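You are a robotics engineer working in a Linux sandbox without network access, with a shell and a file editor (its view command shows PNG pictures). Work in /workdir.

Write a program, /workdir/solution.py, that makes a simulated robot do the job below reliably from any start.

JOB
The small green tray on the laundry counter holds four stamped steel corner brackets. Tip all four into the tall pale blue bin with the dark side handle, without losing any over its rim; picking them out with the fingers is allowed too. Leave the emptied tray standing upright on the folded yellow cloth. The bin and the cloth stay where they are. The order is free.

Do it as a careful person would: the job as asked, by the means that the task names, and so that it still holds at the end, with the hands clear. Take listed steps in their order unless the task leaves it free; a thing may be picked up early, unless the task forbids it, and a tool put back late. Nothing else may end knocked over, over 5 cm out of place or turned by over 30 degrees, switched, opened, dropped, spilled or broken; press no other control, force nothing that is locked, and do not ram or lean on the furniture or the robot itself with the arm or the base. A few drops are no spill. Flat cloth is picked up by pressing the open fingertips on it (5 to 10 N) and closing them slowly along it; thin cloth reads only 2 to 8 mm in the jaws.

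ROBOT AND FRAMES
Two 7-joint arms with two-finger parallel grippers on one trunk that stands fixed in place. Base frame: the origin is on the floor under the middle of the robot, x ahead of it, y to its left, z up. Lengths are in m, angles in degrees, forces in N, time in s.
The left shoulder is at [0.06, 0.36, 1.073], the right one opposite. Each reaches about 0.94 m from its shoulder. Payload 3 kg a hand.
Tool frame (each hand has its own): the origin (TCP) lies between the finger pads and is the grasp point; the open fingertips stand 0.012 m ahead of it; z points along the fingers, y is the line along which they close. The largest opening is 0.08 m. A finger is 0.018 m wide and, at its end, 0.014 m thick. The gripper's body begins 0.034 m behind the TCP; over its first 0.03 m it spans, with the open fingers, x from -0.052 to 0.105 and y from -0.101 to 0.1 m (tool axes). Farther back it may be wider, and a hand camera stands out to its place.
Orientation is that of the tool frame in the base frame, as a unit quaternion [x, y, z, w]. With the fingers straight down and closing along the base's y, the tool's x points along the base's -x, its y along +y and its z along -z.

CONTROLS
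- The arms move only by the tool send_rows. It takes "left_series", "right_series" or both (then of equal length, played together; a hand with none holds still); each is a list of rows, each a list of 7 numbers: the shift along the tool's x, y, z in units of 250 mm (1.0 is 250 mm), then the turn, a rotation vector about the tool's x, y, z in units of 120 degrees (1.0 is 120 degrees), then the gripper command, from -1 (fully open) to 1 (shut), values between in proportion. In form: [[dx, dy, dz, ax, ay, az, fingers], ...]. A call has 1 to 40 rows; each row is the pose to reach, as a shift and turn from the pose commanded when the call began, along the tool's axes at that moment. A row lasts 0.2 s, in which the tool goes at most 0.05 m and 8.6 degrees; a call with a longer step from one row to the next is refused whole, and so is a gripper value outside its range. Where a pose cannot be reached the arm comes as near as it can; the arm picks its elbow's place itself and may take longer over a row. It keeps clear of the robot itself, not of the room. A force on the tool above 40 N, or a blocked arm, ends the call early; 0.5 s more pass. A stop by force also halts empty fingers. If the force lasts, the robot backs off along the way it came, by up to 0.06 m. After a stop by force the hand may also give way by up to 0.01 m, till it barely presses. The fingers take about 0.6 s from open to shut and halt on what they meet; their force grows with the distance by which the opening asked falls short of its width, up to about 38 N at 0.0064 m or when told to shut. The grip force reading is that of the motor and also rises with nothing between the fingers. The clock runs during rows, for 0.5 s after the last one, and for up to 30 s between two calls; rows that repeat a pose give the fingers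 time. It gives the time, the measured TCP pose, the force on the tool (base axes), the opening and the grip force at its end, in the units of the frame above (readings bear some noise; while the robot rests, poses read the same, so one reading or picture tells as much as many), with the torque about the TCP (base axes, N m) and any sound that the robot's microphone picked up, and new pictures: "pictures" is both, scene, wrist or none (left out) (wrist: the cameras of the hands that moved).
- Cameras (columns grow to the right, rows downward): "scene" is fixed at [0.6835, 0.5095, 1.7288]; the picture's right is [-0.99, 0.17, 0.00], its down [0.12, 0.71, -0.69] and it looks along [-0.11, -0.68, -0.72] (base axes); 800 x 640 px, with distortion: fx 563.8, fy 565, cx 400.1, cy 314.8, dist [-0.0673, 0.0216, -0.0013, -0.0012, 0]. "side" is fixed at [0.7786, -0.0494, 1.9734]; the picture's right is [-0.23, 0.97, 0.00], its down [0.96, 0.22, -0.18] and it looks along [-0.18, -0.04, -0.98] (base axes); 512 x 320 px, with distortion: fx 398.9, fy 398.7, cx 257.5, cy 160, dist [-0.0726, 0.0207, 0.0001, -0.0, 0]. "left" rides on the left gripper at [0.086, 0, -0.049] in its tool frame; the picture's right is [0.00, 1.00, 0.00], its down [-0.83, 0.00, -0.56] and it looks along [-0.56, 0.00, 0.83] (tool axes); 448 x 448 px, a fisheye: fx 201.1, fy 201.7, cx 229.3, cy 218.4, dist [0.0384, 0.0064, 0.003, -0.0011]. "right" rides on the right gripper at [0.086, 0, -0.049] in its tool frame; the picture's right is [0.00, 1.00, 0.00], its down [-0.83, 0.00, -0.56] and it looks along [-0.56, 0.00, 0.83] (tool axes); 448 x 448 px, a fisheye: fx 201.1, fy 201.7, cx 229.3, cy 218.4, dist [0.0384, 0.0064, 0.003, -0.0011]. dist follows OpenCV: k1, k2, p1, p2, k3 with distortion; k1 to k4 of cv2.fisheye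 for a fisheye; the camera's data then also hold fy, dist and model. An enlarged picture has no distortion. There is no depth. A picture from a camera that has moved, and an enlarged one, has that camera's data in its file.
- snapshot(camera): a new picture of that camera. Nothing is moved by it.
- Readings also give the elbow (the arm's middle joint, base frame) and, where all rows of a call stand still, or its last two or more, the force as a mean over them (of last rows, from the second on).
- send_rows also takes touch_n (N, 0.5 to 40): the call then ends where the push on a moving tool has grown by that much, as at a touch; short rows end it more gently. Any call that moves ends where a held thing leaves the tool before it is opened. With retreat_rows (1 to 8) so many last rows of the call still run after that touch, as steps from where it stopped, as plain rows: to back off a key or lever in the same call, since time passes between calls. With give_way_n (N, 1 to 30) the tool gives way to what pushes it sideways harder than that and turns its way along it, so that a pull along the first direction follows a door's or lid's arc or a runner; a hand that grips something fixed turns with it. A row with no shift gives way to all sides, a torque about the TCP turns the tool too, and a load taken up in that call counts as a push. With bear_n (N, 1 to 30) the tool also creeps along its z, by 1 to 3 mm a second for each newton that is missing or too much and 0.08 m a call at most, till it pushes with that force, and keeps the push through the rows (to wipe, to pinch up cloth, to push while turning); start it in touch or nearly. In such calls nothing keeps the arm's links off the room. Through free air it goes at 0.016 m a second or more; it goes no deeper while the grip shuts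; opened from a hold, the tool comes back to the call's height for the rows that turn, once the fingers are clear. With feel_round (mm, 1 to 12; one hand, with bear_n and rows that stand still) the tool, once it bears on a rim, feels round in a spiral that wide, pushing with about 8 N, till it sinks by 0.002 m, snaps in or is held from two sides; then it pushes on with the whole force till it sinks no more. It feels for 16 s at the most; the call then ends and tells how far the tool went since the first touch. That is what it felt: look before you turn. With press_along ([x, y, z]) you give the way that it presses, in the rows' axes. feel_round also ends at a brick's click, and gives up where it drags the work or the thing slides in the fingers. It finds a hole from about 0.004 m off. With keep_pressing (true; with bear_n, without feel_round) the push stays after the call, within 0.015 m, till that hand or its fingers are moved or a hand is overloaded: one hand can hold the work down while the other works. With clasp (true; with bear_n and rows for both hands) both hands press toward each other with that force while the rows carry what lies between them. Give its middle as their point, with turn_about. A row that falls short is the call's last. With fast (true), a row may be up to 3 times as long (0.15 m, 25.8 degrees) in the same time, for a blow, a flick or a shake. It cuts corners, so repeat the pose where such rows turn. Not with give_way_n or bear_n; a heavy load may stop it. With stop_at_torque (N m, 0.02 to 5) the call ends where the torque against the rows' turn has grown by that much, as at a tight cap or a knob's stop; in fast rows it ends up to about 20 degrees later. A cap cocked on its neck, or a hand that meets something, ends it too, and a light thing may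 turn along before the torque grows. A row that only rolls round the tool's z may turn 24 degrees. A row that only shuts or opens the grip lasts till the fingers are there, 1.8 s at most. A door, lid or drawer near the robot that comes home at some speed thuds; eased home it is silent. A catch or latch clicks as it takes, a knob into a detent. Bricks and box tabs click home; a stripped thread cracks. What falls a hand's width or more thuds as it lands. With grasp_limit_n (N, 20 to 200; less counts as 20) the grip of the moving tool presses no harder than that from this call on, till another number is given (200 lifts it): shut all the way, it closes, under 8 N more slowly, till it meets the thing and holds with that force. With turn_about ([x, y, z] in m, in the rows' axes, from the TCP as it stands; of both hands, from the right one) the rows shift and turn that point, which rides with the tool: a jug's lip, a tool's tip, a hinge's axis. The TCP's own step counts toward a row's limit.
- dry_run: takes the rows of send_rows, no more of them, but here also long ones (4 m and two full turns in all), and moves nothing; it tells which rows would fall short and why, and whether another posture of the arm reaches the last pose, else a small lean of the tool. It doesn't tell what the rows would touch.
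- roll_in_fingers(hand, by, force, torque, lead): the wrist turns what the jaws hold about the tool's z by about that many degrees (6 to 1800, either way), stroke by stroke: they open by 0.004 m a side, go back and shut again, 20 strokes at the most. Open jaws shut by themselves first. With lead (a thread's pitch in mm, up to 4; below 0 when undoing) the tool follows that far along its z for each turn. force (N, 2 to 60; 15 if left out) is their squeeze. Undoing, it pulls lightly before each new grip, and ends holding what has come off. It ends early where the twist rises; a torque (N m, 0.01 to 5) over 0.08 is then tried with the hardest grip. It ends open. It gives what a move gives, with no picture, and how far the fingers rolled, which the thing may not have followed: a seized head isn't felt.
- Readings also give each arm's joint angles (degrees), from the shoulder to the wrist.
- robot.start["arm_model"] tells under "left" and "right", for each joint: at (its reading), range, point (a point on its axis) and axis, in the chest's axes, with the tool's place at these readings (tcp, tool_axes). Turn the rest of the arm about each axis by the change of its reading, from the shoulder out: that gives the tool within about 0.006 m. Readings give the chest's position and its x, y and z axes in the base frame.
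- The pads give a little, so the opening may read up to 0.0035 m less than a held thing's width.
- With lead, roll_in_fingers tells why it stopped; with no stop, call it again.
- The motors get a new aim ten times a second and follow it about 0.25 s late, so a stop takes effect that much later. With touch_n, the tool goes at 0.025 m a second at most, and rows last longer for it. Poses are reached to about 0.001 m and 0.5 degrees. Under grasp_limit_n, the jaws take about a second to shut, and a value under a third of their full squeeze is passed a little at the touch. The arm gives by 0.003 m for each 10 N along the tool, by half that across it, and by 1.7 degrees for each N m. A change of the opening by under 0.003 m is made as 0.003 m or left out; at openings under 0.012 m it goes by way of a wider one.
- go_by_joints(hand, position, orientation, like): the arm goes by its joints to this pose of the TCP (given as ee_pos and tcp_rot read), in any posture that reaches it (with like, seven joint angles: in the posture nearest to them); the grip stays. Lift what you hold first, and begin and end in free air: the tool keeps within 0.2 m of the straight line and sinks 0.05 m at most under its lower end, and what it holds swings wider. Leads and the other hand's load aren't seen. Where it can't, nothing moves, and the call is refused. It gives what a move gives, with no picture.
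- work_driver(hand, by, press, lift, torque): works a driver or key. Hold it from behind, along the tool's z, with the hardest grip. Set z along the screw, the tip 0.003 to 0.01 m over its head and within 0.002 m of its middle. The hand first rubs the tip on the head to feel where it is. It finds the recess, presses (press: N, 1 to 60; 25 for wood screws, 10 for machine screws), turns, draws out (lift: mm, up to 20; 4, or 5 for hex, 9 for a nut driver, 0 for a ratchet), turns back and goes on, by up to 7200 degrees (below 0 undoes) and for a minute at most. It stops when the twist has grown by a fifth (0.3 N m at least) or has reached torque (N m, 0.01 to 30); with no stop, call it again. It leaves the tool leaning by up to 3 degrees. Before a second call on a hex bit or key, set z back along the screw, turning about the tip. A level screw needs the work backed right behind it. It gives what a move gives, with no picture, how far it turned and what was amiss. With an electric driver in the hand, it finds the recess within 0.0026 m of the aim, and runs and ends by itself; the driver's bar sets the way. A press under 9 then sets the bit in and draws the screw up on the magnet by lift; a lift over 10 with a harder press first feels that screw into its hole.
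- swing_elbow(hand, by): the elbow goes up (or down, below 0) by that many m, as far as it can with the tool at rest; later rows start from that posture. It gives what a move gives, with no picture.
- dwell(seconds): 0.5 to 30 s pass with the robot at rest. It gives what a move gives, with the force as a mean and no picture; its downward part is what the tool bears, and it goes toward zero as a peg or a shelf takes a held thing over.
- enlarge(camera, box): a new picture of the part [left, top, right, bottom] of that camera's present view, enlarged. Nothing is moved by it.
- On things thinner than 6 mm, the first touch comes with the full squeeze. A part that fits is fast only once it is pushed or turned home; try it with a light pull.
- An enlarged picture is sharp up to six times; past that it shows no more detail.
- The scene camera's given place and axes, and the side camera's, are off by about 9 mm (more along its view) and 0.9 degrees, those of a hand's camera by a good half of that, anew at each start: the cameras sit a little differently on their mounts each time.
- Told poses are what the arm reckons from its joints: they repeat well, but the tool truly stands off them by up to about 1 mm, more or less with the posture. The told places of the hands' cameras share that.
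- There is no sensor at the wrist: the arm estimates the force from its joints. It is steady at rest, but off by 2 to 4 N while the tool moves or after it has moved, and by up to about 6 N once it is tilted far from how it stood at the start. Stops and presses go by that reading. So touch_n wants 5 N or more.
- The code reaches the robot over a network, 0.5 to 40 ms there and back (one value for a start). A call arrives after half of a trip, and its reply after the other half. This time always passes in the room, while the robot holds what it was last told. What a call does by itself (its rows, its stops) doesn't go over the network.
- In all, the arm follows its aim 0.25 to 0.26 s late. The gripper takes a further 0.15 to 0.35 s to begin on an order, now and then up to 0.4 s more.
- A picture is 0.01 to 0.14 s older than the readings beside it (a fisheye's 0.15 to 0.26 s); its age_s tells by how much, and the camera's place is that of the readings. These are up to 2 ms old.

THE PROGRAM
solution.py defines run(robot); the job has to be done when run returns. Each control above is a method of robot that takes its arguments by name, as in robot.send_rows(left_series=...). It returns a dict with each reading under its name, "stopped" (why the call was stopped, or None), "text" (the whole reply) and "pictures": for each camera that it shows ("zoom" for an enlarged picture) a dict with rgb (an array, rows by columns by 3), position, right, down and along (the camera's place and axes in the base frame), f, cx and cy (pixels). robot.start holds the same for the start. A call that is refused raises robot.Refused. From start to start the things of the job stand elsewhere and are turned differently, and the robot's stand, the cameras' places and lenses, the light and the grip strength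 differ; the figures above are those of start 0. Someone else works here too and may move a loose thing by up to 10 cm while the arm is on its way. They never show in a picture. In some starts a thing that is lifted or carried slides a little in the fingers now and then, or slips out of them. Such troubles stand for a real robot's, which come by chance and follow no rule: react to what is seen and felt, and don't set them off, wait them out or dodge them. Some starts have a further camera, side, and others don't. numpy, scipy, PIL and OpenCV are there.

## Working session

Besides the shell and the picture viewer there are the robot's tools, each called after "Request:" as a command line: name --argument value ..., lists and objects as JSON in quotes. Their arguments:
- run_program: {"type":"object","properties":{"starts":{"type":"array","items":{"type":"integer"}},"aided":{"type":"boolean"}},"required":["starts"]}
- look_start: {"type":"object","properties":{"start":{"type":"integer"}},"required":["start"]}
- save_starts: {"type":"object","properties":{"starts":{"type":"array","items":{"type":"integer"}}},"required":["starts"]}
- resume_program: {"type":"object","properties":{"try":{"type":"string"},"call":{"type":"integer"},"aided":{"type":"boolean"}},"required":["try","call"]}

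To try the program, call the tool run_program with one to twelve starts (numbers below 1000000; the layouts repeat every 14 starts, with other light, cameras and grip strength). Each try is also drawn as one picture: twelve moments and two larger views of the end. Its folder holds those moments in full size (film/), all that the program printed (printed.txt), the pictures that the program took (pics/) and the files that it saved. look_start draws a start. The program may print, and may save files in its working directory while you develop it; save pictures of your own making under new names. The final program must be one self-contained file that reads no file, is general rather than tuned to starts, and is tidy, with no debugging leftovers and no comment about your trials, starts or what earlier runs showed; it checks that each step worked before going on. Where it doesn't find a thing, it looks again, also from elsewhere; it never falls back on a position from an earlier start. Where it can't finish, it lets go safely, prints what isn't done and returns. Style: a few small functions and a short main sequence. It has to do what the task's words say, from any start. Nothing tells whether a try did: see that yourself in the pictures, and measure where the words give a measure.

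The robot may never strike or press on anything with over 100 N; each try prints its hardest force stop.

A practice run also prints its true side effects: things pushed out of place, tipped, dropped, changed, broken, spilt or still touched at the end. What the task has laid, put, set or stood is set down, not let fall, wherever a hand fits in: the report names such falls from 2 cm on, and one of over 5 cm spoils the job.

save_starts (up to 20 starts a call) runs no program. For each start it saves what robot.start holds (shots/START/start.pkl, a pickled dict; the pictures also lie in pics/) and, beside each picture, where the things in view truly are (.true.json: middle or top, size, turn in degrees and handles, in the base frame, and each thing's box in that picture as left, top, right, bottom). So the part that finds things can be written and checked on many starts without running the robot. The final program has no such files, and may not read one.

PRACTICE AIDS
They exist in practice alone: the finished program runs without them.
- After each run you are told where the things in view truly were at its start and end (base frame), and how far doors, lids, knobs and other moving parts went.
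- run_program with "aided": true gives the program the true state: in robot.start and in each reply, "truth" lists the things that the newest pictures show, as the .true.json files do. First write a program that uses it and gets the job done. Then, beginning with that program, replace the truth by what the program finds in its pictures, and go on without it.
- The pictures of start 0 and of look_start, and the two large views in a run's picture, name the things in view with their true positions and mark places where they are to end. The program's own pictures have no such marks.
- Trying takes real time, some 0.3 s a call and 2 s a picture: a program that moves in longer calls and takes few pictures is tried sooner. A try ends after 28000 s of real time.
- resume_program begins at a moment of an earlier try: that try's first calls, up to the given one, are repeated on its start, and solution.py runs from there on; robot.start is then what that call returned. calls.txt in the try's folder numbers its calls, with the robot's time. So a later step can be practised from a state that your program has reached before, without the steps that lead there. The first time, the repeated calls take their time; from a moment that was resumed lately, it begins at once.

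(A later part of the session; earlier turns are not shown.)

View /workdir/runs/002_start6/film.png

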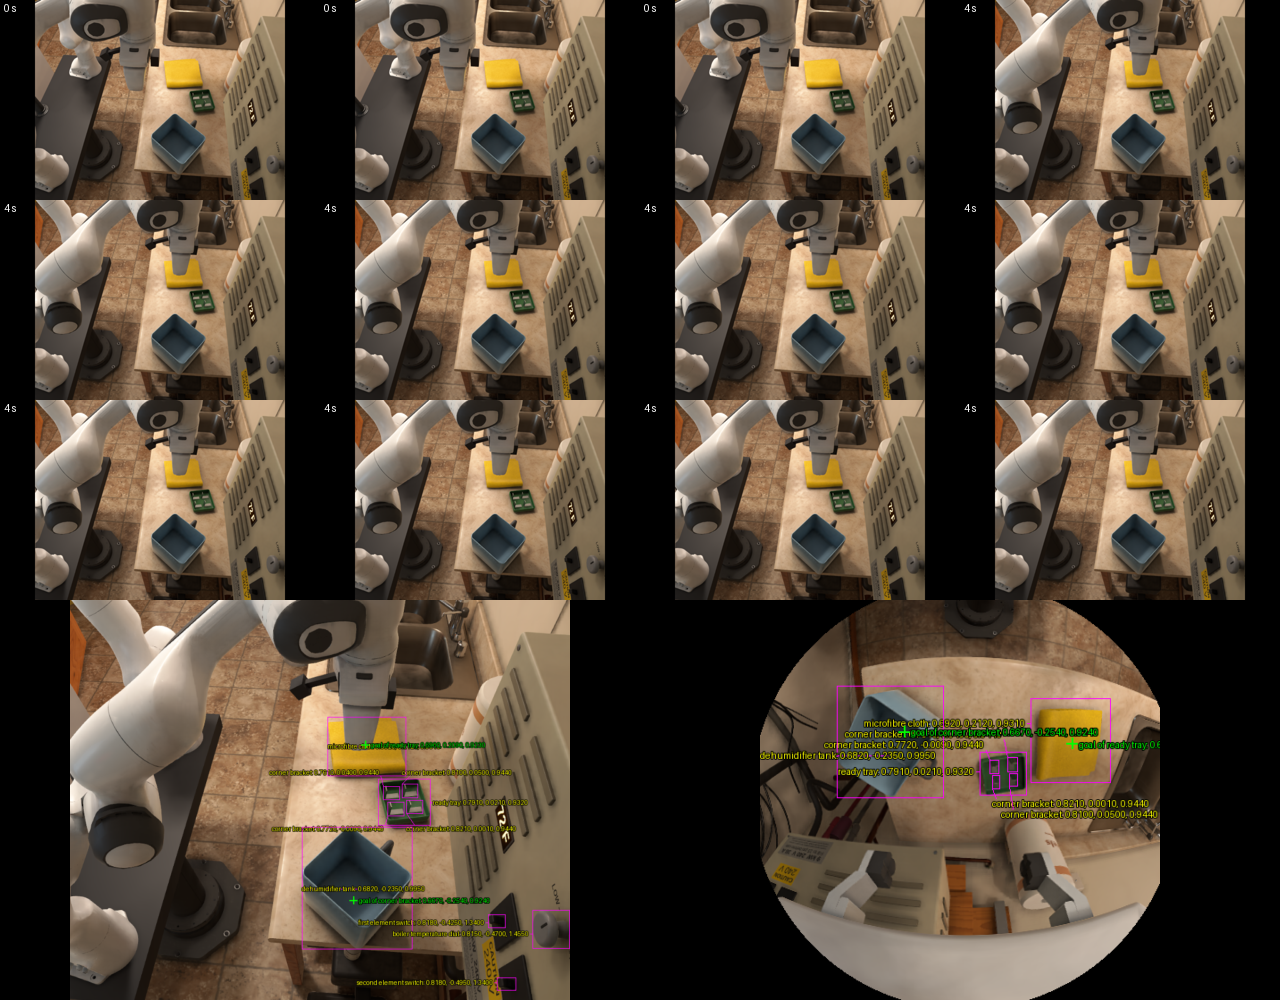

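```bash
cd /workdir; python3 - <<'E'
import cv2,numpy as np
d='runs/002_start6/pics/'
a=cv2.imread(d+'001_zoom.png'); b=cv2.imread(d+'005_zoom.png'); c=cv2.imread(d+'006_zoom.png')
print(a.shape,b.shape)
cv2.imwrite('dev/v.png',np.hstack([cv2.resize(a,(560,448)),b,c]))
E
```

```text
(640, 800, 3) (448, 448, 3)
```

View /workdir/dev/v.png

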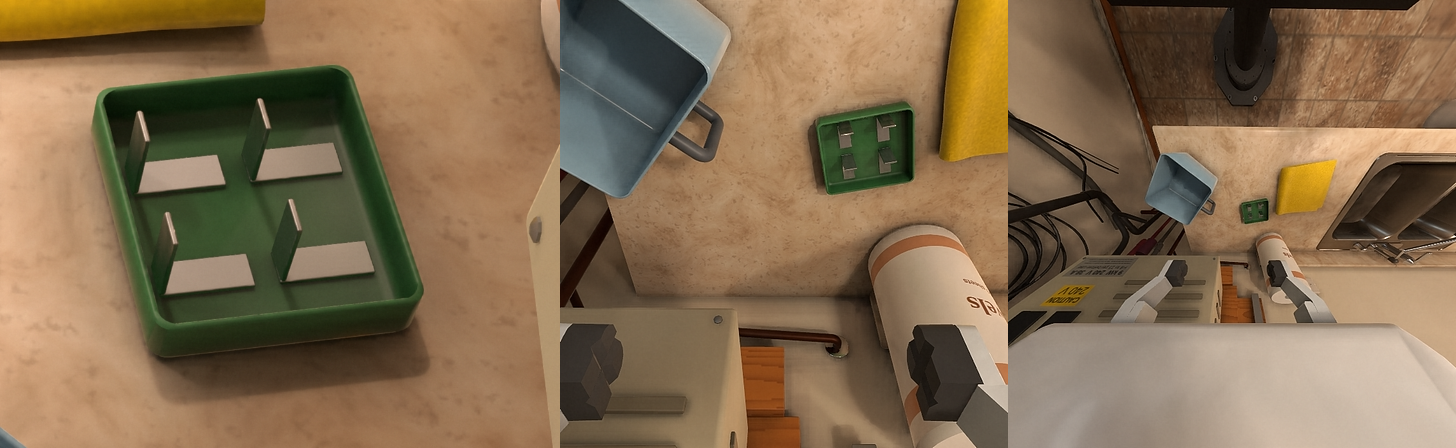

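```bash
cd /workdir; cat > dev/geo.py <<'E'
import numpy as np, cv2, pickle
def load(s): return pickle.load(open(f'/workdir/shots/{s}/start.pkl','rb'))
def axes(p): return np.array([p['right'],p['down'],p['along']],float)
def project(p,P):
    c=(np.asarray(P,float)-p['position'])@axes(p).T
    x,y,z=c[...,0],c[...,1],c[...,2]
    k=p.get('dist')
    if p.get('model')=='fisheye':
        r=np.hypot(x,y)+1e-12; t=np.arctan2(r,z); td=t*(1+k[0]*t**2+k[1]*t**4+k[2]*t**6+k[3]*t**8)
        a,b=x/r*td,y/r*td
    else:
        a,b=x/z,y/z
        if k is not None:
            r2=a*a+b*b; g=1+k[0]*r2+k[1]*r2**2+k[4]*r2**3
            a,b=a*g+2*k[2]*a*b+k[3]*(r2+2*a*a), b*g+k[2]*(r2+2*b*b)+2*k[3]*a*b
    return np.stack([p['f']*a+p['cx'],p.get('fy',p['f'])*b+p['cy']],-1)
def ray(p,uv):
    uv=np.asarray(uv,float).reshape(-1,1,2)
    K=np.array([[p['f'],0,p['cx']],[0,p.get('fy',p['f']),p['cy']],[0,0,1]])
    if p.get('model')=='fisheye': n=cv2.fisheye.undistortPoints(uv,K,np.array(p['dist'],float))
    else: n=cv2.undistortPoints(uv,K,np.array(p.get('dist',np.zeros(5)),float))
    d=np.c_[n[:,0],np.ones(len(n))]@axes(p)
    return d/np.linalg.norm(d,axis=1)[:,None]
def hit(p,uv,val,ax=2):
    d=ray(p,uv); t=(val-p['position'][ax])/d[:,ax]
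    return p['position']+d*t[:,None]
E
cd dev; python3 - <<'E'
from geo import *
np.set_printoptions(precision=3,suppress=True)
p=load(0)['pictures']['scene']
print('s0 boiler corner',hit(p,[227,284],0.83,0), 'rear-left bottom',hit(p,[65,297],-0.13,1))
for s,uv in ((1,[(593-480)/.6,191/.6]),(2,[(1070-960)/.6,185/.6]),(8,[(868-480)/.6,165/.6]),(11,[(602-480)/.6,(563-384)/.6]),(13,[124/.6,(941-768)/.6]),(7,[139/.6,157/.6]),(10,[112/.6,(548-384)/.6])):
    p=load(s)['pictures']['scene']; print(s,hit(p,uv,0.83,0))
p=load(0)['pictures']['scene']
print('towel top',[hit(p,[99,377],z) for z in (1.18,1.2,1.22)], 'foot',hit(p,[[160,545],[219,495]],0.92))
p=load(8)['pictures']['scene']
print('towel top',[hit(p,[(868-480)/.6,69/.6],z) for z in (1.18,1.2,1.22)])
p=load(0)['pictures']['scene']
print('counter',hit(p,[[421,281],[530,630],[117,295]],0.92))
E
```

```text
s0 boiler corner [[ 0.83  -0.106  1.181]] rear-left bottom [[ 1.065 -0.13   1.17 ]]
1 [[ 0.83  -0.294  0.996]]
2 [[ 0.83  -0.145  1.157]]
8 [[ 0.83  -0.131  1.157]]
11 [[ 0.83  -0.186  1.102]]
13 [[ 0.83  -0.284  1.061]]
7 [[ 0.83  -0.184  1.165]]
10 [[ 0.83  -0.139  1.194]]
towel top [array([[0.981, 0.037, 1.18 ]]), array([[0.97 , 0.054, 1.2  ]]), array([[0.96 , 0.071, 1.22 ]])] foot [[0.975 0.146 0.92 ]
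 [0.893 0.08  0.92 ]]
towel top [array([[0.984, 0.125, 1.18 ]]), array([[0.961, 0.098, 1.2  ]]), array([[0.939, 0.072, 1.22 ]])]
counter [[ 0.496 -0.34   0.92 ]
 [ 0.482  0.341  0.92 ]
 [ 1.127 -0.404  0.92 ]]
```

```bash
cd /workdir; cat > dev/mv.py <<'E'
import numpy as np
from scipy.spatial.transform import Rotation as Rot
DOWN=Rot.from_quat([0,1,0,0])
def orient(yaw,lean=(0,0)):
    return Rot.from_rotvec(np.radians([lean[1],-lean[0],0]))*Rot.from_euler('z',yaw,degrees=True)*DOWN
class M:
    def __init__(s,robot): s.robot=robot; s.r=robot.start
    def go(s,arm,p,R,w=0.08,**kw):
        p0=np.array(s.r[arm+'_ee_pos']);R0=Rot.from_quat(s.r[arm+'_tcp_rot'])
        d=R0.inv().apply(np.array(p)-p0); rv=(R0.inv()*R).as_rotvec(degrees=True)
        n=int(max(np.linalg.norm(d)/0.04,np.linalg.norm(rv)/7.5))+2
        rows=[list(d*k/n/.25)+list(rv*k/n/120)+[1-w/0.04] for k in range(1,n+1)]
        s.r=s.robot.send_rows(**{arm+'_series':rows},**kw)
        if s.r['stopped'] or 'reach' in s.r['text']: print(s.r['text'])
        return s.r
E
cat > solution.py <<'E'
import sys; sys.path.insert(0,'/workdir/dev')
import pickle
from mv import *
from geo import project
def run(robot):
    m=M(robot); out=[]
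    m.go('left',[0.35,0.45,1.35],orient(0))
    sc=robot.start['pictures']['scene']
    P=np.array([0.62,-0.05,1.12])
    for yaw,w in ((0,0.03),(90,0.03)):
        r=m.go('right',P,orient(yaw),w)
        c=project(sc,P+[0,0,0.12])
        z=robot.enlarge(camera='scene',box=[int(max(0,c[0]-170)),int(max(0,c[1]-140)),int(min(800,c[0]+170)),int(min(640,c[1]+140))])
        out.append((r['right_ee_pos'],r['right_tcp_rot'],r['right_joint angles'],z['pictures']['zoom']))
    for w in (0.08,0.03,0.0):
        r=m.go('right',[0.7,-0.1,1.1],orient(0),w)
        r=m.go('right',[0.7,-0.1,1.1],orient(0),w,pictures='wrist')
        print(r['right_gripper_width'],r['right_finger_force'])
        z=robot.enlarge(camera='right',box=[119,180,339,400])
    pickle.dump(out,open('hand.pkl','wb'))
E
```

```text
(no output)
```

Request:
run_program --starts '[10]'

```text
start 10: the program ran to its end; ended at 17 s after 14 calls; force stops 0; side effects: none; picture: runs/003_start10/film.png
truly, at the start (base frame, m): corner bracket middle [0.72, -0.046, 0.944], turned 78.0 degrees; dehumidifier tank top [0.587, -0.304, 0.924], turned -159.0 degrees; corner bracket middle [0.671, -0.035, 0.944], turned 78.0 degrees; corner bracket middle [0.709, -0.095, 0.944], turned 78.0 degrees; corner bracket middle [0.66, -0.084, 0.944], turned 78.0 degrees; ready tray middle [0.69, -0.065, 0.932], turned 168.0 degrees; microfibre cloth middle [0.692, 0.162, 0.931], its own corners [[0.776, 0.271, 0.923], [0.766, 0.275, 0.928], [0.764, 0.274, 0.934], [0.778, 0.252, 0.941]], 28% lying open; dehumidifier tank middle [0.578, -0.281, 0.995], turned -159.0 degrees; first element switch middle [0.818, -0.475, 1.34], turned to 50.0 degrees (shut 0.0, open 50.0); second element switch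 middle [0.818, -0.545, 1.34], turned to 50.0 degrees (shut 0.0, open 50.0); boiler temperature dial middle [0.815, -0.52, 1.455], turned to 90.0 degrees (shut 0.0, open 180.0)
truly, at the end (base frame, m): corner bracket middle [0.72, -0.046, 0.944], turned 78.0 degrees; dehumidifier tank top [0.587, -0.304, 0.924], turned -159.0 degrees; corner bracket middle [0.671, -0.035, 0.944], turned 78.0 degrees; corner bracket middle [0.709, -0.095, 0.944], turned 78.0 degrees; corner bracket middle [0.66, -0.084, 0.944], turned 78.0 degrees; ready tray middle [0.69, -0.065, 0.932], turned 168.0 degrees; microfibre cloth middle [0.692, 0.162, 0.931], its own corners [[0.776, 0.271, 0.923], [0.766, 0.275, 0.928], [0.764, 0.274, 0.934], [0.778, 0.252, 0.941]], 28% lying open; dehumidifier tank middle [0.578, -0.281, 0.995], turned -159.0 degrees; paper towel roll middle [0.996, 0.08, 1.065], turned -158.0 degrees
truly, parts that move: first element switch turns from 0 (shut) to 50 (open) degrees: 50 at the start, 50 to 50 on the way, 50 at the end; second element switch turns from 0 (shut) to 50 (open) degrees: 50 at the start, 50 to 50 on the way, 50 at the end; boiler temperature dial turns from 0 (shut) to 180 (open) degrees: 90 at the start, 90 to 90 on the way, 90 at the end
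0.0801 0.1
0.0304 0.1
0.0 26.7
```

```bash
cd /workdir/dev; ls ../runs/003_start10/pics | grep zoom.png; python3 - <<'E'
from geo import *; from mv import *
out=pickle.load(open('../runs/003_start10/hand.pkl','rb'))
ims=[]
for k,(p,q,j,pic) in enumerate(out):
    print(p,j)
    R=Rot.from_quat(q); im=pic['rgb'][:,:,::-1].copy()
    for z in np.arange(0,-0.31,-0.05):
      for a in np.arange(-0.1,0.101,0.05):
        L=[a,0,z] if k==0 else [0,a,z]
        u=project(pic,p+R.apply(L)).astype(int)
        cv2.circle(im,tuple(u),3,(0,0,255),-1)
    ims.append(cv2.resize(im,None,fx=0.9,fy=0.9))
top=np.hstack(ims)
import glob
zs=[cv2.imread(f) for f in sorted(glob.glob('../runs/003_start10/pics/*zoom.png'))[2:]]
bot=np.hstack(zs); W=max(top.shape[1],bot.shape[1])
pad=lambda a:np.pad(a,((0,0),(0,W-a.shape[1]),(0,0)))
cv2.imwrite('v.png',np.vstack([pad(top),pad(bot)]))
E
```

```text
003_zoom.png
006_zoom.png
009_zoom.png
013_zoom.png
016_zoom.png
[0.6193, -0.0496, 1.1205] [14.9, 15.4, 16.2, 91.5, -4.5, 73.8, 31.8]
[0.6206, -0.0501, 1.1196] [7.5, 16.2, 24.7, 91.5, -7.0, 73.8, -56.7]
```

View /workdir/dev/v.png

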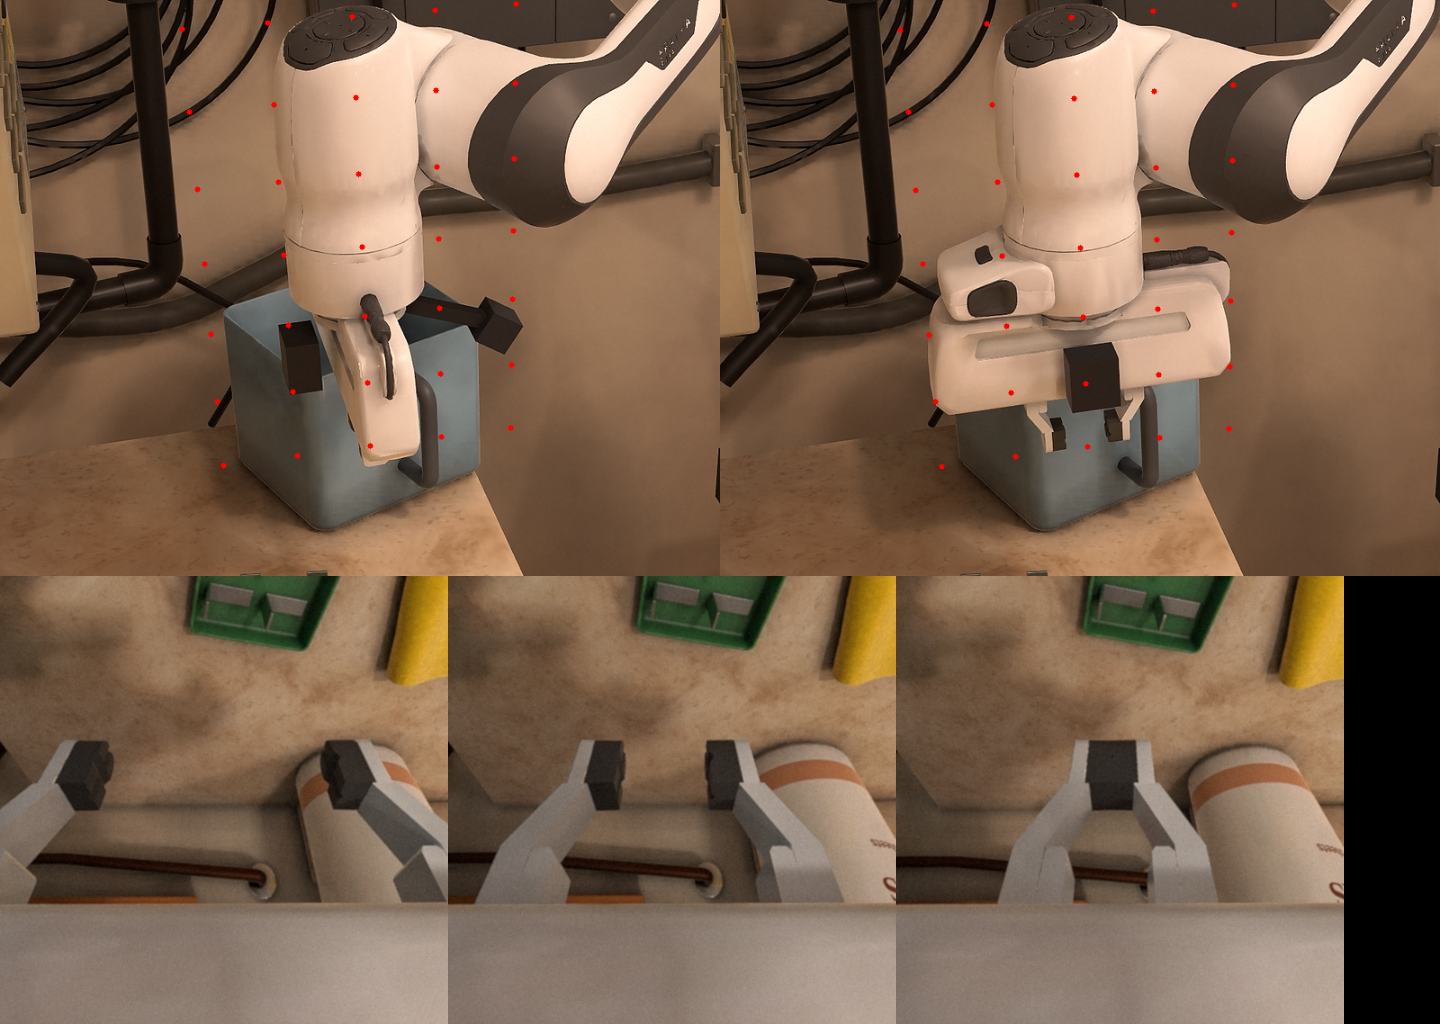

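```bash
cd /workdir; cat > solution.py <<'E'
import sys; sys.path.insert(0,'/workdir/dev')
import pickle, itertools
from mv import *
from geo import project
SH={'right':np.array([.06,-.36,1.073]),'left':np.array([.06,.36,1.073])}
def stretch(arm,p,R):
    z=R.apply([0,0,1]); w=np.array(p)-.207*z; d=SH[arm]-w; u=d-d@z*z; u/=np.linalg.norm(u)
    return np.linalg.norm(w+.088*u-SH[arm])
class A(M):
    def __init__(s,robot):
        M.__init__(s,robot); s.pose={a:np.r_[s.r[a+'_ee_pos'],0,0,0] for a in SH}; s.log=[]
    def to(s,arm,targets,w,speed=0.04,**kw):
        p0=np.array(s.r[arm+'_ee_pos']);R0=Rot.from_quat(s.r[arm+'_tcp_rot'])
        a=np.r_[p0,s.pose[arm][3:]]; rows=[]
        for b in targets:
            b=np.array(b,float); n=int(max(np.linalg.norm(b[:3]-a[:3])/speed,(abs(b[3]-a[3])+np.linalg.norm(b[4:]-a[4:]))/7.5))+1
            for k in range(1,n+1):
                q=a+(b-a)*k/n
                rows.append(list(R0.inv().apply(q[:3]-p0)/.25)+list((R0.inv()*orient(q[3],q[4:])).as_rotvec(degrees=True)/120)+[1-w/.04])
            a=b
        s.r=s.robot.send_rows(**{arm+'_series':rows},**kw); s.pose[arm]=a
        extra=[l for l in s.r['text'].split('\n') if not l.startswith(('left_','right_','chest','time','right joints','left joints'))]
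        if extra or s.r['stopped']: print('  !',s.r['time_s'],s.r['stopped'],extra,s.r[arm+'_ee_pos'],s.r[arm+'_gripper_width'])
        return s.r
    def zoom(s,arm,P,rad,tag):
        st=s.robot.start['pictures'][arm]
        R0=Rot.from_quat(s.robot.start[arm+'_tcp_rot']);R=Rot.from_quat(s.r[arm+'_tcp_rot'])
        loc=R.inv().apply(np.array(P)-s.r[arm+'_ee_pos']); Q=R0.apply(loc)+s.robot.start[arm+'_ee_pos']
        u=project(st,Q); h=int(np.clip(rad/np.linalg.norm(Q-st['position'])*201,37,150))
        u=np.clip(u,h,448-h).astype(int)
        z=s.robot.enlarge(camera=arm,box=[int(u[0]-h),int(u[1]-h),int(u[0]+h),int(u[1]+h)])
        s.log.append(dict(tag=tag,arm=arm,pic=z['pictures']['zoom'],truth=z.get('truth'),p=s.r[arm+'_ee_pos'],q=s.r[arm+'_tcp_rot'],w=s.r[arm+'_gripper_width']))
        return z.get('truth')
def get(tr,name,key='centre'): return [t for t in tr if t['name']==name and key in t]
def wrap(a,lo): return (a-lo)%360+lo
def view(P,dy,back=0.10,z=1.13):
    return [min(P[0]-back,0.68),P[1]+dy,z,0,0,0]
def run(robot):
    m=A(robot)
    try: job(m,robot)
    finally: pickle.dump(m.log,open('log.pkl','wb'))
def job(m,robot):
    tr=robot.start['truth']
    m.to('left',[[0.40,0.42,1.3,0,0,0]],0.08)
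    tray=np.array(get(tr,'ready tray')[0]['centre'])
    last=None
    for k in range(6):
        m.to('right',[view(tray,-0.05)],0.032)
        if k==0: m.zoom('right',m.r['right_ee_pos'],0.04,'fingers')
        tr=m.zoom('right',tray,0.11,'tray')
        if not get(tr,'ready tray'): tr=robot.snapshot(camera='right')['truth']
        t2=np.array(get(tr,'ready tray')[0]['centre'])
        if np.linalg.norm(t2-tray)>0.003: print('tray moved',tray,t2)
        tray=t2
        if k in(0,2):
            m.to('right',[view(tray,0.05)],0.032); tr=m.zoom('right',tray,0.11,'tray')
        b=get(tr,'dehumidifier tank','top')[0]; bin_=np.array(b['top'])
        br=[t for t in get(tr,'corner bracket') if np.linalg.norm((t['centre']-bin_)[:2])>0.1 and t['tilt']<10]
        print(k,[(t['centre'],t['yaw'],t['tilt']) for t in get(tr,'corner bracket')],bin_)
        best=None
        for t in br:
            a=np.radians(t['yaw']); e=np.array([np.cos(a),np.sin(a),0]); p=t['centre']-0.019*e; p[2]=0.958
            for flip,l,l2 in itertools.product((0,180),(0,10,-10,20,-20),(0,8,-8)):
                yaw=wrap(t['yaw']+flip,-70); lean=l*e[:2]+l2*np.array([-e[1],e[0]])
                if yaw>200: continue
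                R=orient(yaw,lean)
                if stretch('right',p+[0,0,.05],R)>0.708: continue
                w=p-0.22*R.apply([0,0,1]); cam=p+R.apply([0.09,0,-0.05])
                if w[0]>0.76 and w[1]<-0.05: continue
                cost=abs(yaw-20)/10+abs(l)+2*abs(l2)+50*(np.linalg.norm((cam-bin_)[:2])<0.15)
                if best is None or cost<best[0]: best=(cost,np.r_[p,yaw,lean])
        if best is None: break
        g=best[1]; up=np.array([0,0,1,0,0,0]); print('grasp',g.round(3))
        high=np.r_[m.pose['right'][:3],g[3:]]
        m.to('right',[high,g+0.05*up],0.032)
        tr=m.zoom('right',g[:3],0.06,'pre')
        t2=np.array(get(tr,'ready tray')[0]['centre']) if get(tr,'ready tray') else tray+1
        if np.linalg.norm(t2-tray)>0.003:
            print('tray moved late',tray,t2); m.to('right',[high],0.032); continue
        r=m.to('right',[g],0.032,touch_n=8)
        r=m.to('right',[g],0.0)
        print('grip',r['right_gripper_width'],r['right_finger_force'],r['right_force'])
        high[2]=1.14
        drop=np.r_[min(bin_[0],0.785),bin_[1],1.115,0,20 if bin_[0]>0.72 else 0,0]
        lost=False
        for tg in ([g+0.05*up,high],[drop+0.025*up]):
            r=m.to('right',tg,0.0)
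            if r['stopped'] or r['right_gripper_width']<0.005: lost=True;break
        if lost:
            print('lost',get(robot.snapshot(camera='scene')['truth'],'corner bracket')); m.pose['right']=np.r_[r['right_ee_pos'],g[3:]]
            m.to('right',[high],0.032); continue
        tr=m.zoom('right',bin_+[0,0,0.14],0.16,'bin')
        b2=np.array(get(tr,'dehumidifier tank','top')[0]['top'])
        if np.linalg.norm(b2-bin_)>0.003: print('bin moved',bin_,b2)
        r=m.to('right',[drop],0.0); print('at drop',r['right_gripper_width'])
        r=m.to('right',[drop,drop,drop],0.04)
        m.to('right',[drop+0.025*up],0.032)
    m.to('right',[[0.45,-0.4,1.25,0,0,0]],0.08)
    m.to('left',[[0.52,0.12,1.15,0,0,0]],0.04)
    m.zoom('left',m.r['left_ee_pos'],0.04,'fingers')
    tr=m.zoom('left',tray,0.11,'tray'); t=get(tr,'ready tray')[0]
    tr=m.zoom('left',[.69,.2,.93],0.2,'cloth'); c=np.array(get(tr,'microfibre cloth')[0]['centre'])
    best=None
    for k,flip in itertools.product(range(4),(0,180)):
        a=np.radians(t['yaw']+90*k); e=np.array([np.cos(a),np.sin(a),0]); h=(0.0585,0.0535)[k%2]
        p=t['centre']+h*e; p[2]=0.941; yaw=wrap(t['yaw']+90*k+90+flip,-180)
        if yaw>60: continue
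        cost=stretch('left',p+[0,0,.05],orient(yaw))+abs(yaw+20)/3000
        if best is None or cost<best[0]: best=(cost,np.r_[p,yaw,0,0],h*e)
    _,g,off=best; up=np.array([0,0,1,0,0,0]); print('tray grasp',best)
    m.to('left',[np.r_[m.pose['left'][:3],g[3:]],g+0.05*up],0.04)
    tr=m.zoom('left',t['centre'],0.11,'pre')
    m.to('left',[g],0.04,touch_n=8); r=m.to('left',[g],0.0); print('grip',r['left_gripper_width'],r['left_finger_force'],r['left_force'])
    e=np.r_[(c+off)[:2],0.941+0.037,g[3:]]
    r=m.to('left',[g+0.037*up,e],0.0,speed=0.025); print('carried',r['left_gripper_width'],r['left_force'])
    tr=m.zoom('left',c,0.15,'held'); print(get(tr,'ready tray'))
    r=m.to('left',[e-0.033*up],0.0,touch_n=5); print('down',r['left_ee_pos'],r['left_force'],r['left_ft_torque'])
    e[:3]=r['left_ee_pos']
    m.to('left',[e,e,e],0.03); m.to('left',[e+0.08*up,[0.52,0.2,1.15,0,0,0]],0.03)
    tr=m.zoom('left',c,0.2,'end'); print(get(tr,'ready tray'))
E
```

```text
(no output)
```

Request:
run_program --starts '[0,1]' --aided true

```text
start 0: the program ran to its end; ended at 90 s after 68 calls; force stops 0; side effects: none; picture: runs/004_start0/film.png
truly, at the start (base frame, m): corner bracket middle [0.698, -0.005, 0.944], turned -145.0 degrees; dehumidifier tank top [0.79, -0.289, 0.924], turned 165.0 degrees; corner bracket middle [0.727, -0.046, 0.944], turned -145.0 degrees; corner bracket middle [0.739, 0.023, 0.944], turned -145.0 degrees; corner bracket middle [0.768, -0.018, 0.944], turned -145.0 degrees; ready tray middle [0.733, -0.011, 0.932], turned -55.0 degrees; microfibre cloth middle [0.692, 0.212, 0.931], its own corners [[0.776, 0.321, 0.923], [0.766, 0.325, 0.928], [0.764, 0.324, 0.934], [0.778, 0.302, 0.941]], 28% lying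 open; first element switch middle [0.818, -0.425, 1.34], turned to 50.0 degrees (shut 0.0, open 50.0)
truly, at the end (base frame, m): corner bracket middle [0.853, -0.286, 0.926], turned 54.0 degrees; dehumidifier tank top [0.79, -0.289, 0.924], turned 165.0 degrees; corner bracket middle [0.848, -0.292, 0.939], turned 3.0 degrees; corner bracket middle [0.801, -0.283, 0.944], turned -24.0 degrees; corner bracket middle [0.746, 0.223, 0.945], turned 35.0 degrees; ready tray middle [0.692, 0.212, 0.954], turned -55.0 degrees; microfibre cloth middle [0.692, 0.212, 0.931], its own corners [[0.776, 0.321, 0.923], [0.766, 0.325, 0.928], [0.764, 0.324, 0.934], [0.778, 0.302, 0.941]], 28% lying open; first element switch middle [0.818, -0.425, 1.34], turned to 50.0 degrees (shut 0.0, open 50.0); second element switch middle [0.818, -0.495, 1.34], turned to 50.0 degrees (shut 0.0, open 50.0); pump speed dial middle [0.807, -0.623, 1.3], turned to 60.0 degrees (shut 0.0, open 120.0); boiler temperature dial middle [0.815, -0.47, 1.455], turned to 90.0 degrees (shut 0.0, open 180.0)
truly, parts that move: first element switch turns from 0 (shut) to 50 (open) degrees: 50 at the start, 50 to 50 on the way, 50 at the end; second element switch turns from 0 (shut) to 50 (open) degrees: 50 at the start, 50 to 50 on the way, 50 at the end; boiler temperature dial turns from 0 (shut) to 180 (open) degrees: 90 at the start, 90 to 90 on the way, 90 at the end; pump speed dial turns from 0 (shut) to 120 (open) degrees: 60 at the start, 60 to 60 on the way, 60 at the end
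([0.768, -0.018, 0.944], -145.0, 0)] [ 0.79  -0.289  0.924]
grasp [7.550e-01 3.400e-02 9.580e-01 3.500e+01 8.192e+00 5.736e+00]
grip 0.016 38.6 [-1.0, 1.1, 1.3]
at drop 0.016
  ! 53.1 None ['heard: thud'] [0.7853, -0.2888, 1.1149] 0.04
3 [([0.853, -0.286, 0.926], 54.0, 135), ([0.848, -0.292, 0.939], 3.0, 166), ([0.801, -0.283, 0.944], -24.0, 90), ([0.768, -0.018, 0.944], -145.0, 0)] [ 0.79  -0.289  0.924]
grasp [ 7.840e-01 -7.000e-03  9.580e-01  3.500e+01  8.192e+00  5.736e+00]
grip 0.0155 38.1 [0.4, 1.7, 1.1]
  ! 65.1 stopped in row 7 (right hand): the held thing left the tool; the commanded pose is now the measured one ['stopped in row 7 (right hand): the held thing left the tool; the commanded pose is now the measured one'] [0.681, -0.0449, 1.0985] 0.0
lost [{'name': 'corner bracket', 'centre': [0.853, -0.286, 0.926], 'size': [0.04, 0.016, 0.04], 'yaw': 54.0, 'tilt': 135, 'foot_top_z': [0.897, 0.954]}, {'name': 'corner bracket', 'centre': [0.848, -0.292, 0.939], 'size': [0.04, 0.016, 0.04], 'yaw': 3.0, 'tilt': 166, 'foot_top_z': [0.915, 0.963]}, {'name': 'corner bracket', 'centre': [0.801, -0.283, 0.944], 'size': [0.04, 0.016, 0.04], 'yaw': -24.0, 'tilt': 90, 'foot_top_z': [0.924, 0.964]}, {'name': 'corner bracket', 'centre': [0.789, 0.002, 0.924], 'size': [0.04, 0.016, 0.04], 'yaw': 32.0, 'tilt': 131, 'foot_top_z': [0.896, 0.952]}]
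4 [([0.853, -0.286, 0.926], 54.0, 135), ([0.848, -0.292, 0.939], 3.0, 166), ([0.801, -0.283, 0.944], -24.0, 90), ([0.789, 0.002, 0.924], 32.0, 131)] [ 0.79  -0.289  0.924]
tray grasp (np.float64(0.6590740999065774), array([ 0.69944578,  0.03692039,  0.941     , 35.        ,  0.        ,
        0.        ]), array([-0.03355422,  0.04792039,  0.        ]))
grip 0.0026 38.0 [0.9, 2.0, 2.1]
carried 0.0026 [0.3, -0.9, -0.5]
[{'name': 'ready tray', 'centre': [0.692, 0.211, 0.969], 'size': [0.12, 0.11, 0.025], 'yaw': -55.0, 'tilt': 1, 'foot_top_z': [0.956, 0.982]}]
  ! 86.7 stopped in row 1 (left hand): the force on the tool changed by as much as was asked; the commanded pose now lies on the row's line, as far along as the tool got ["stopped in row 1 (left hand): the force on the tool changed by as much as was asked; the commanded pose now lies on the row's line, as far along as the tool got"] [0.6591, 0.2606, 0.9604] 0.0026
down [0.6591, 0.2606, 0.9604] [0.0, 1.7, -0.2] [-0.2, -0.04, 0.01]
[{'name': 'ready tray', 'centre': [0.692, 0.212, 0.954], 'size': [0.12, 0.11, 0.025], 'yaw': -55.0, 'tilt': 0, 'foot_top_z': [0.941, 0.967]}]

start 1: the program ran to its end; ended at 94 s after 71 calls; force stops 0; side effects: none; picture: runs/004_start1/film.png
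truly, at the start (base frame, m): corner bracket middle [0.737, -0.037, 0.944], turned 18.0 degrees; dehumidifier tank top [0.67, -0.28, 0.924], turned -99.0 degrees; corner bracket middle [0.722, 0.01, 0.944], turned 18.0 degrees; corner bracket middle [0.69, -0.052, 0.944], turned 18.0 degrees; corner bracket middle [0.675, -0.005, 0.944], turned 18.0 degrees; ready tray middle [0.706, -0.021, 0.932], turned 108.0 degrees; microfibre cloth middle [0.692, 0.212, 0.931], its own corners [[0.776, 0.321, 0.923], [0.766, 0.325, 0.928], [0.764, 0.324, 0.934], [0.778, 0.302, 0.941]], 28% lying open; first element switch middle [0.818, -0.425, 1.34], turned to 50.0 degrees (shut 0.0, open 50.0); second element switch middle [0.818, -0.495, 1.34], turned to 50.0 degrees (shut 0.0, open 50.0); boiler temperature dial middle [0.815, -0.47, 1.455], turned to 90.0 degrees (shut 0.0, open 180.0); dehumidifier tank middle [0.646, -0.276, 0.995], turned -99.0 degrees; pump speed dial middle [0.807, -0.623, 1.3], turned to 60.0 degrees (shut 0.0, open 120.0); loop shut-off valve middle [0.698, -0.662, 1.494], turned to 90.0 degrees (shut 0.0, open 90.0)
truly, at the end (base frame, m): corner bracket middle [0.624, -0.265, 0.944], turned -162.0 degrees; dehumidifier tank top [0.67, -0.28, 0.924], turned -99.0 degrees; corner bracket middle [0.727, -0.222, 0.944], turned 13.0 degrees; corner bracket middle [0.692, -0.289, 0.932], turned -157.0 degrees; corner bracket middle [0.629, -0.272, 0.932], turned -95.0 degrees; ready tray middle [0.693, 0.212, 0.954], turned 108.0 degrees; microfibre cloth middle [0.692, 0.212, 0.931], its own corners [[0.776, 0.321, 0.923], [0.766, 0.325, 0.928], [0.764, 0.324, 0.934], [0.778, 0.302, 0.941]], 28% lying open; dehumidifier tank middle [0.646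, -0.276, 0.995], turned -99.0 degrees; first element switch middle [0.818, -0.425, 1.34], turned to 50.0 degrees (shut 0.0, open 50.0); second element switch middle [0.818, -0.495, 1.34], turned to 50.0 degrees (shut 0.0, open 50.0); pump speed dial middle [0.807, -0.623, 1.3], turned to 60.0 degrees (shut 0.0, open 120.0); boiler temperature dial middle [0.815, -0.47, 1.455], turned to 90.0 degrees (shut 0.0, open 180.0); loop shut-off valve middle [0.698, -0.662, 1.494], turned to 90.0 degrees (shut 0.0, open 90.0)
truly, parts that move: first element switch turns from 0 (shut) to 50 (open) degrees: 50 at the start, 50 to 50 on the way, 50 at the end; second element switch turns from 0 (shut) to 50 (open) degrees: 50 at the start, 50 to 50 on the way, 50 at the end; boiler temperature dial turns from 0 (shut) to 180 (open) degrees: 90 at the start, 90 to 90 on the way, 90 at the end; pump speed dial turns from 0 (shut) to 120 (open) degrees: 60 at the start, 60 to 60 on the way, 60 at the end; loop shut-off valve turns from 0 (shut) to 90 (open) degrees: 90 at the start, 90 to 90 on the way, 90 at the end
0 [([0.737, -0.037, 0.944], 18.0, 0), ([0.722, 0.01, 0.944], 18.0, 0), ([0.69, -0.052, 0.944], 18.0, 0), ([0.675, -0.005, 0.944], 18.0, 0)] [ 0.67  -0.28   0.924]
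grasp [ 0.719 -0.043  0.958 18.     0.     0.   ]
grip 0.016 32.2 [-0.3, 0.7, 0.1]
at drop 0.016
  ! 20.9 None ['heard: thud'] [0.6705, -0.2801, 1.114] 0.0399
1 [([0.69, -0.28, 0.944], -1.0, 0), ([0.722, 0.01, 0.944], 18.0, 0), ([0.69, -0.052, 0.944], 18.0, 0), ([0.675, -0.005, 0.944], 18.0, 0)] [ 0.67  -0.28   0.924]
grasp [7.04e-01 4.00e-03 9.58e-01 1.80e+01 0.00e+00 0.00e+00]
grip 0.0153 32.0 [-0.2, 0.4, 0.8]
at drop 0.0153
  ! 37.8 None ['heard: thud, thud'] [0.6701, -0.2801, 1.1145] 0.0403
2 [([0.689, -0.28, 0.944], -2.0, 0), ([0.726, -0.222, 0.944], 13.0, 0), ([0.69, -0.052, 0.944], 18.0, 0), ([0.675, -0.005, 0.944], 18.0, 0)] [ 0.67  -0.28   0.924]
grasp [ 0.672 -0.058  0.958 18.     0.     0.   ]
grip 0.016 31.7 [0.0, 0.2, 0.4]
at drop 0.016
  ! 55.4 None ['heard: thud'] [0.6703, -0.2796, 1.1153] 0.0399
3 [([0.633, -0.266, 0.944], -153.0, 90), ([0.727, -0.222, 0.944], 13.0, 0), ([0.692, -0.289, 0.932], -157.0, 90), ([0.675, -0.005, 0.944], 18.0, 0)] [ 0.67  -0.28   0.924]
grasp [ 6.57e-01 -1.10e-02  9.58e-01  1.80e+01  0.00e+00  0.00e+00]
grip 0.0156 32.2 [-1.0, 0.2, 1.2]
at drop 0.0155
  ! 71.0 None ['heard: thud'] [0.6704, -0.2795, 1.1142] 0.0394
4 [([0.624, -0.265, 0.944], -162.0, 90), ([0.727, -0.222, 0.944], 13.0, 0), ([0.692, -0.289, 0.932], -157.0, 90), ([0.629, -0.272, 0.932], -95.0, 90)] [ 0.67  -0.28   0.924]
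tray grasp (np.float64(0.6443688790601452), array([ 0.68792251,  0.03463681,  0.941     , 18.        ,  0.        ,
        0.        ]), array([-0.01807749,  0.05563681,  0.        ]))
grip 0.0027 31.8 [0.7, 0.3, 1.5]
carried 0.0027 [-0.4, -0.4, 1.0]
[{'name': 'ready tray', 'centre': [0.693, 0.213, 0.965], 'size': [0.12, 0.11, 0.025], 'yaw': 108.0, 'tilt': 1, 'foot_top_z': [0.952, 0.979]}]
  ! 90.7 stopped in row 1 (left hand): the force on the tool changed by as much as was asked; the commanded pose now lies on the row's line, as far along as the tool got ["stopped in row 1 (left hand): the force on the tool changed by as much as was asked; the commanded pose now lies on the row's line, as far along as the tool got"] [0.6741, 0.268, 0.9643] 0.0027
down [0.6741, 0.268, 0.9643] [1.3, -0.9, 4.0] [0.19, 0.07, 0.05]
[{'name': 'ready tray', 'centre': [0.693, 0.212, 0.954], 'size': [0.12, 0.11, 0.025], 'yaw': 108.0, 'tilt': 0, 'foot_top_z': [0.94, 0.967]}]
```

```bash
cd /workdir; sed -i 's/^def run(robot):/def run(robot):\n    sys.stdout=open("out.txt","w",buffering=1)/' solution.py; python3 - <<'E'
s=open('solution.py').read()
s=s.replace("    try: job(m,robot)\n","    try: job(m,robot)\n    except Exception:\n        import traceback; traceback.print_exc(file=sys.stdout)\n")
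s=s.replace("""            m.to('right',[high],0.032); continue
        tr=m.zoom('right',bin_""","""            m.to('right',[high],0.032)
            for t in get(m.r['truth'],'corner bracket'):
                if np.linalg.norm((t['centre']-bin_)[:2])>0.1 and t['tilt']>10 and t['centre'][2]>0.9:
                    for dy in (-0.06,0.06): m.to('right',[view(t['centre'],dy)],0.032); m.zoom('right',t['centre'],0.08,'loose')
            continue
        tr=m.zoom('right',bin_""")
open('solution.py','w').write(s)
E
```

```text
(no output)
```

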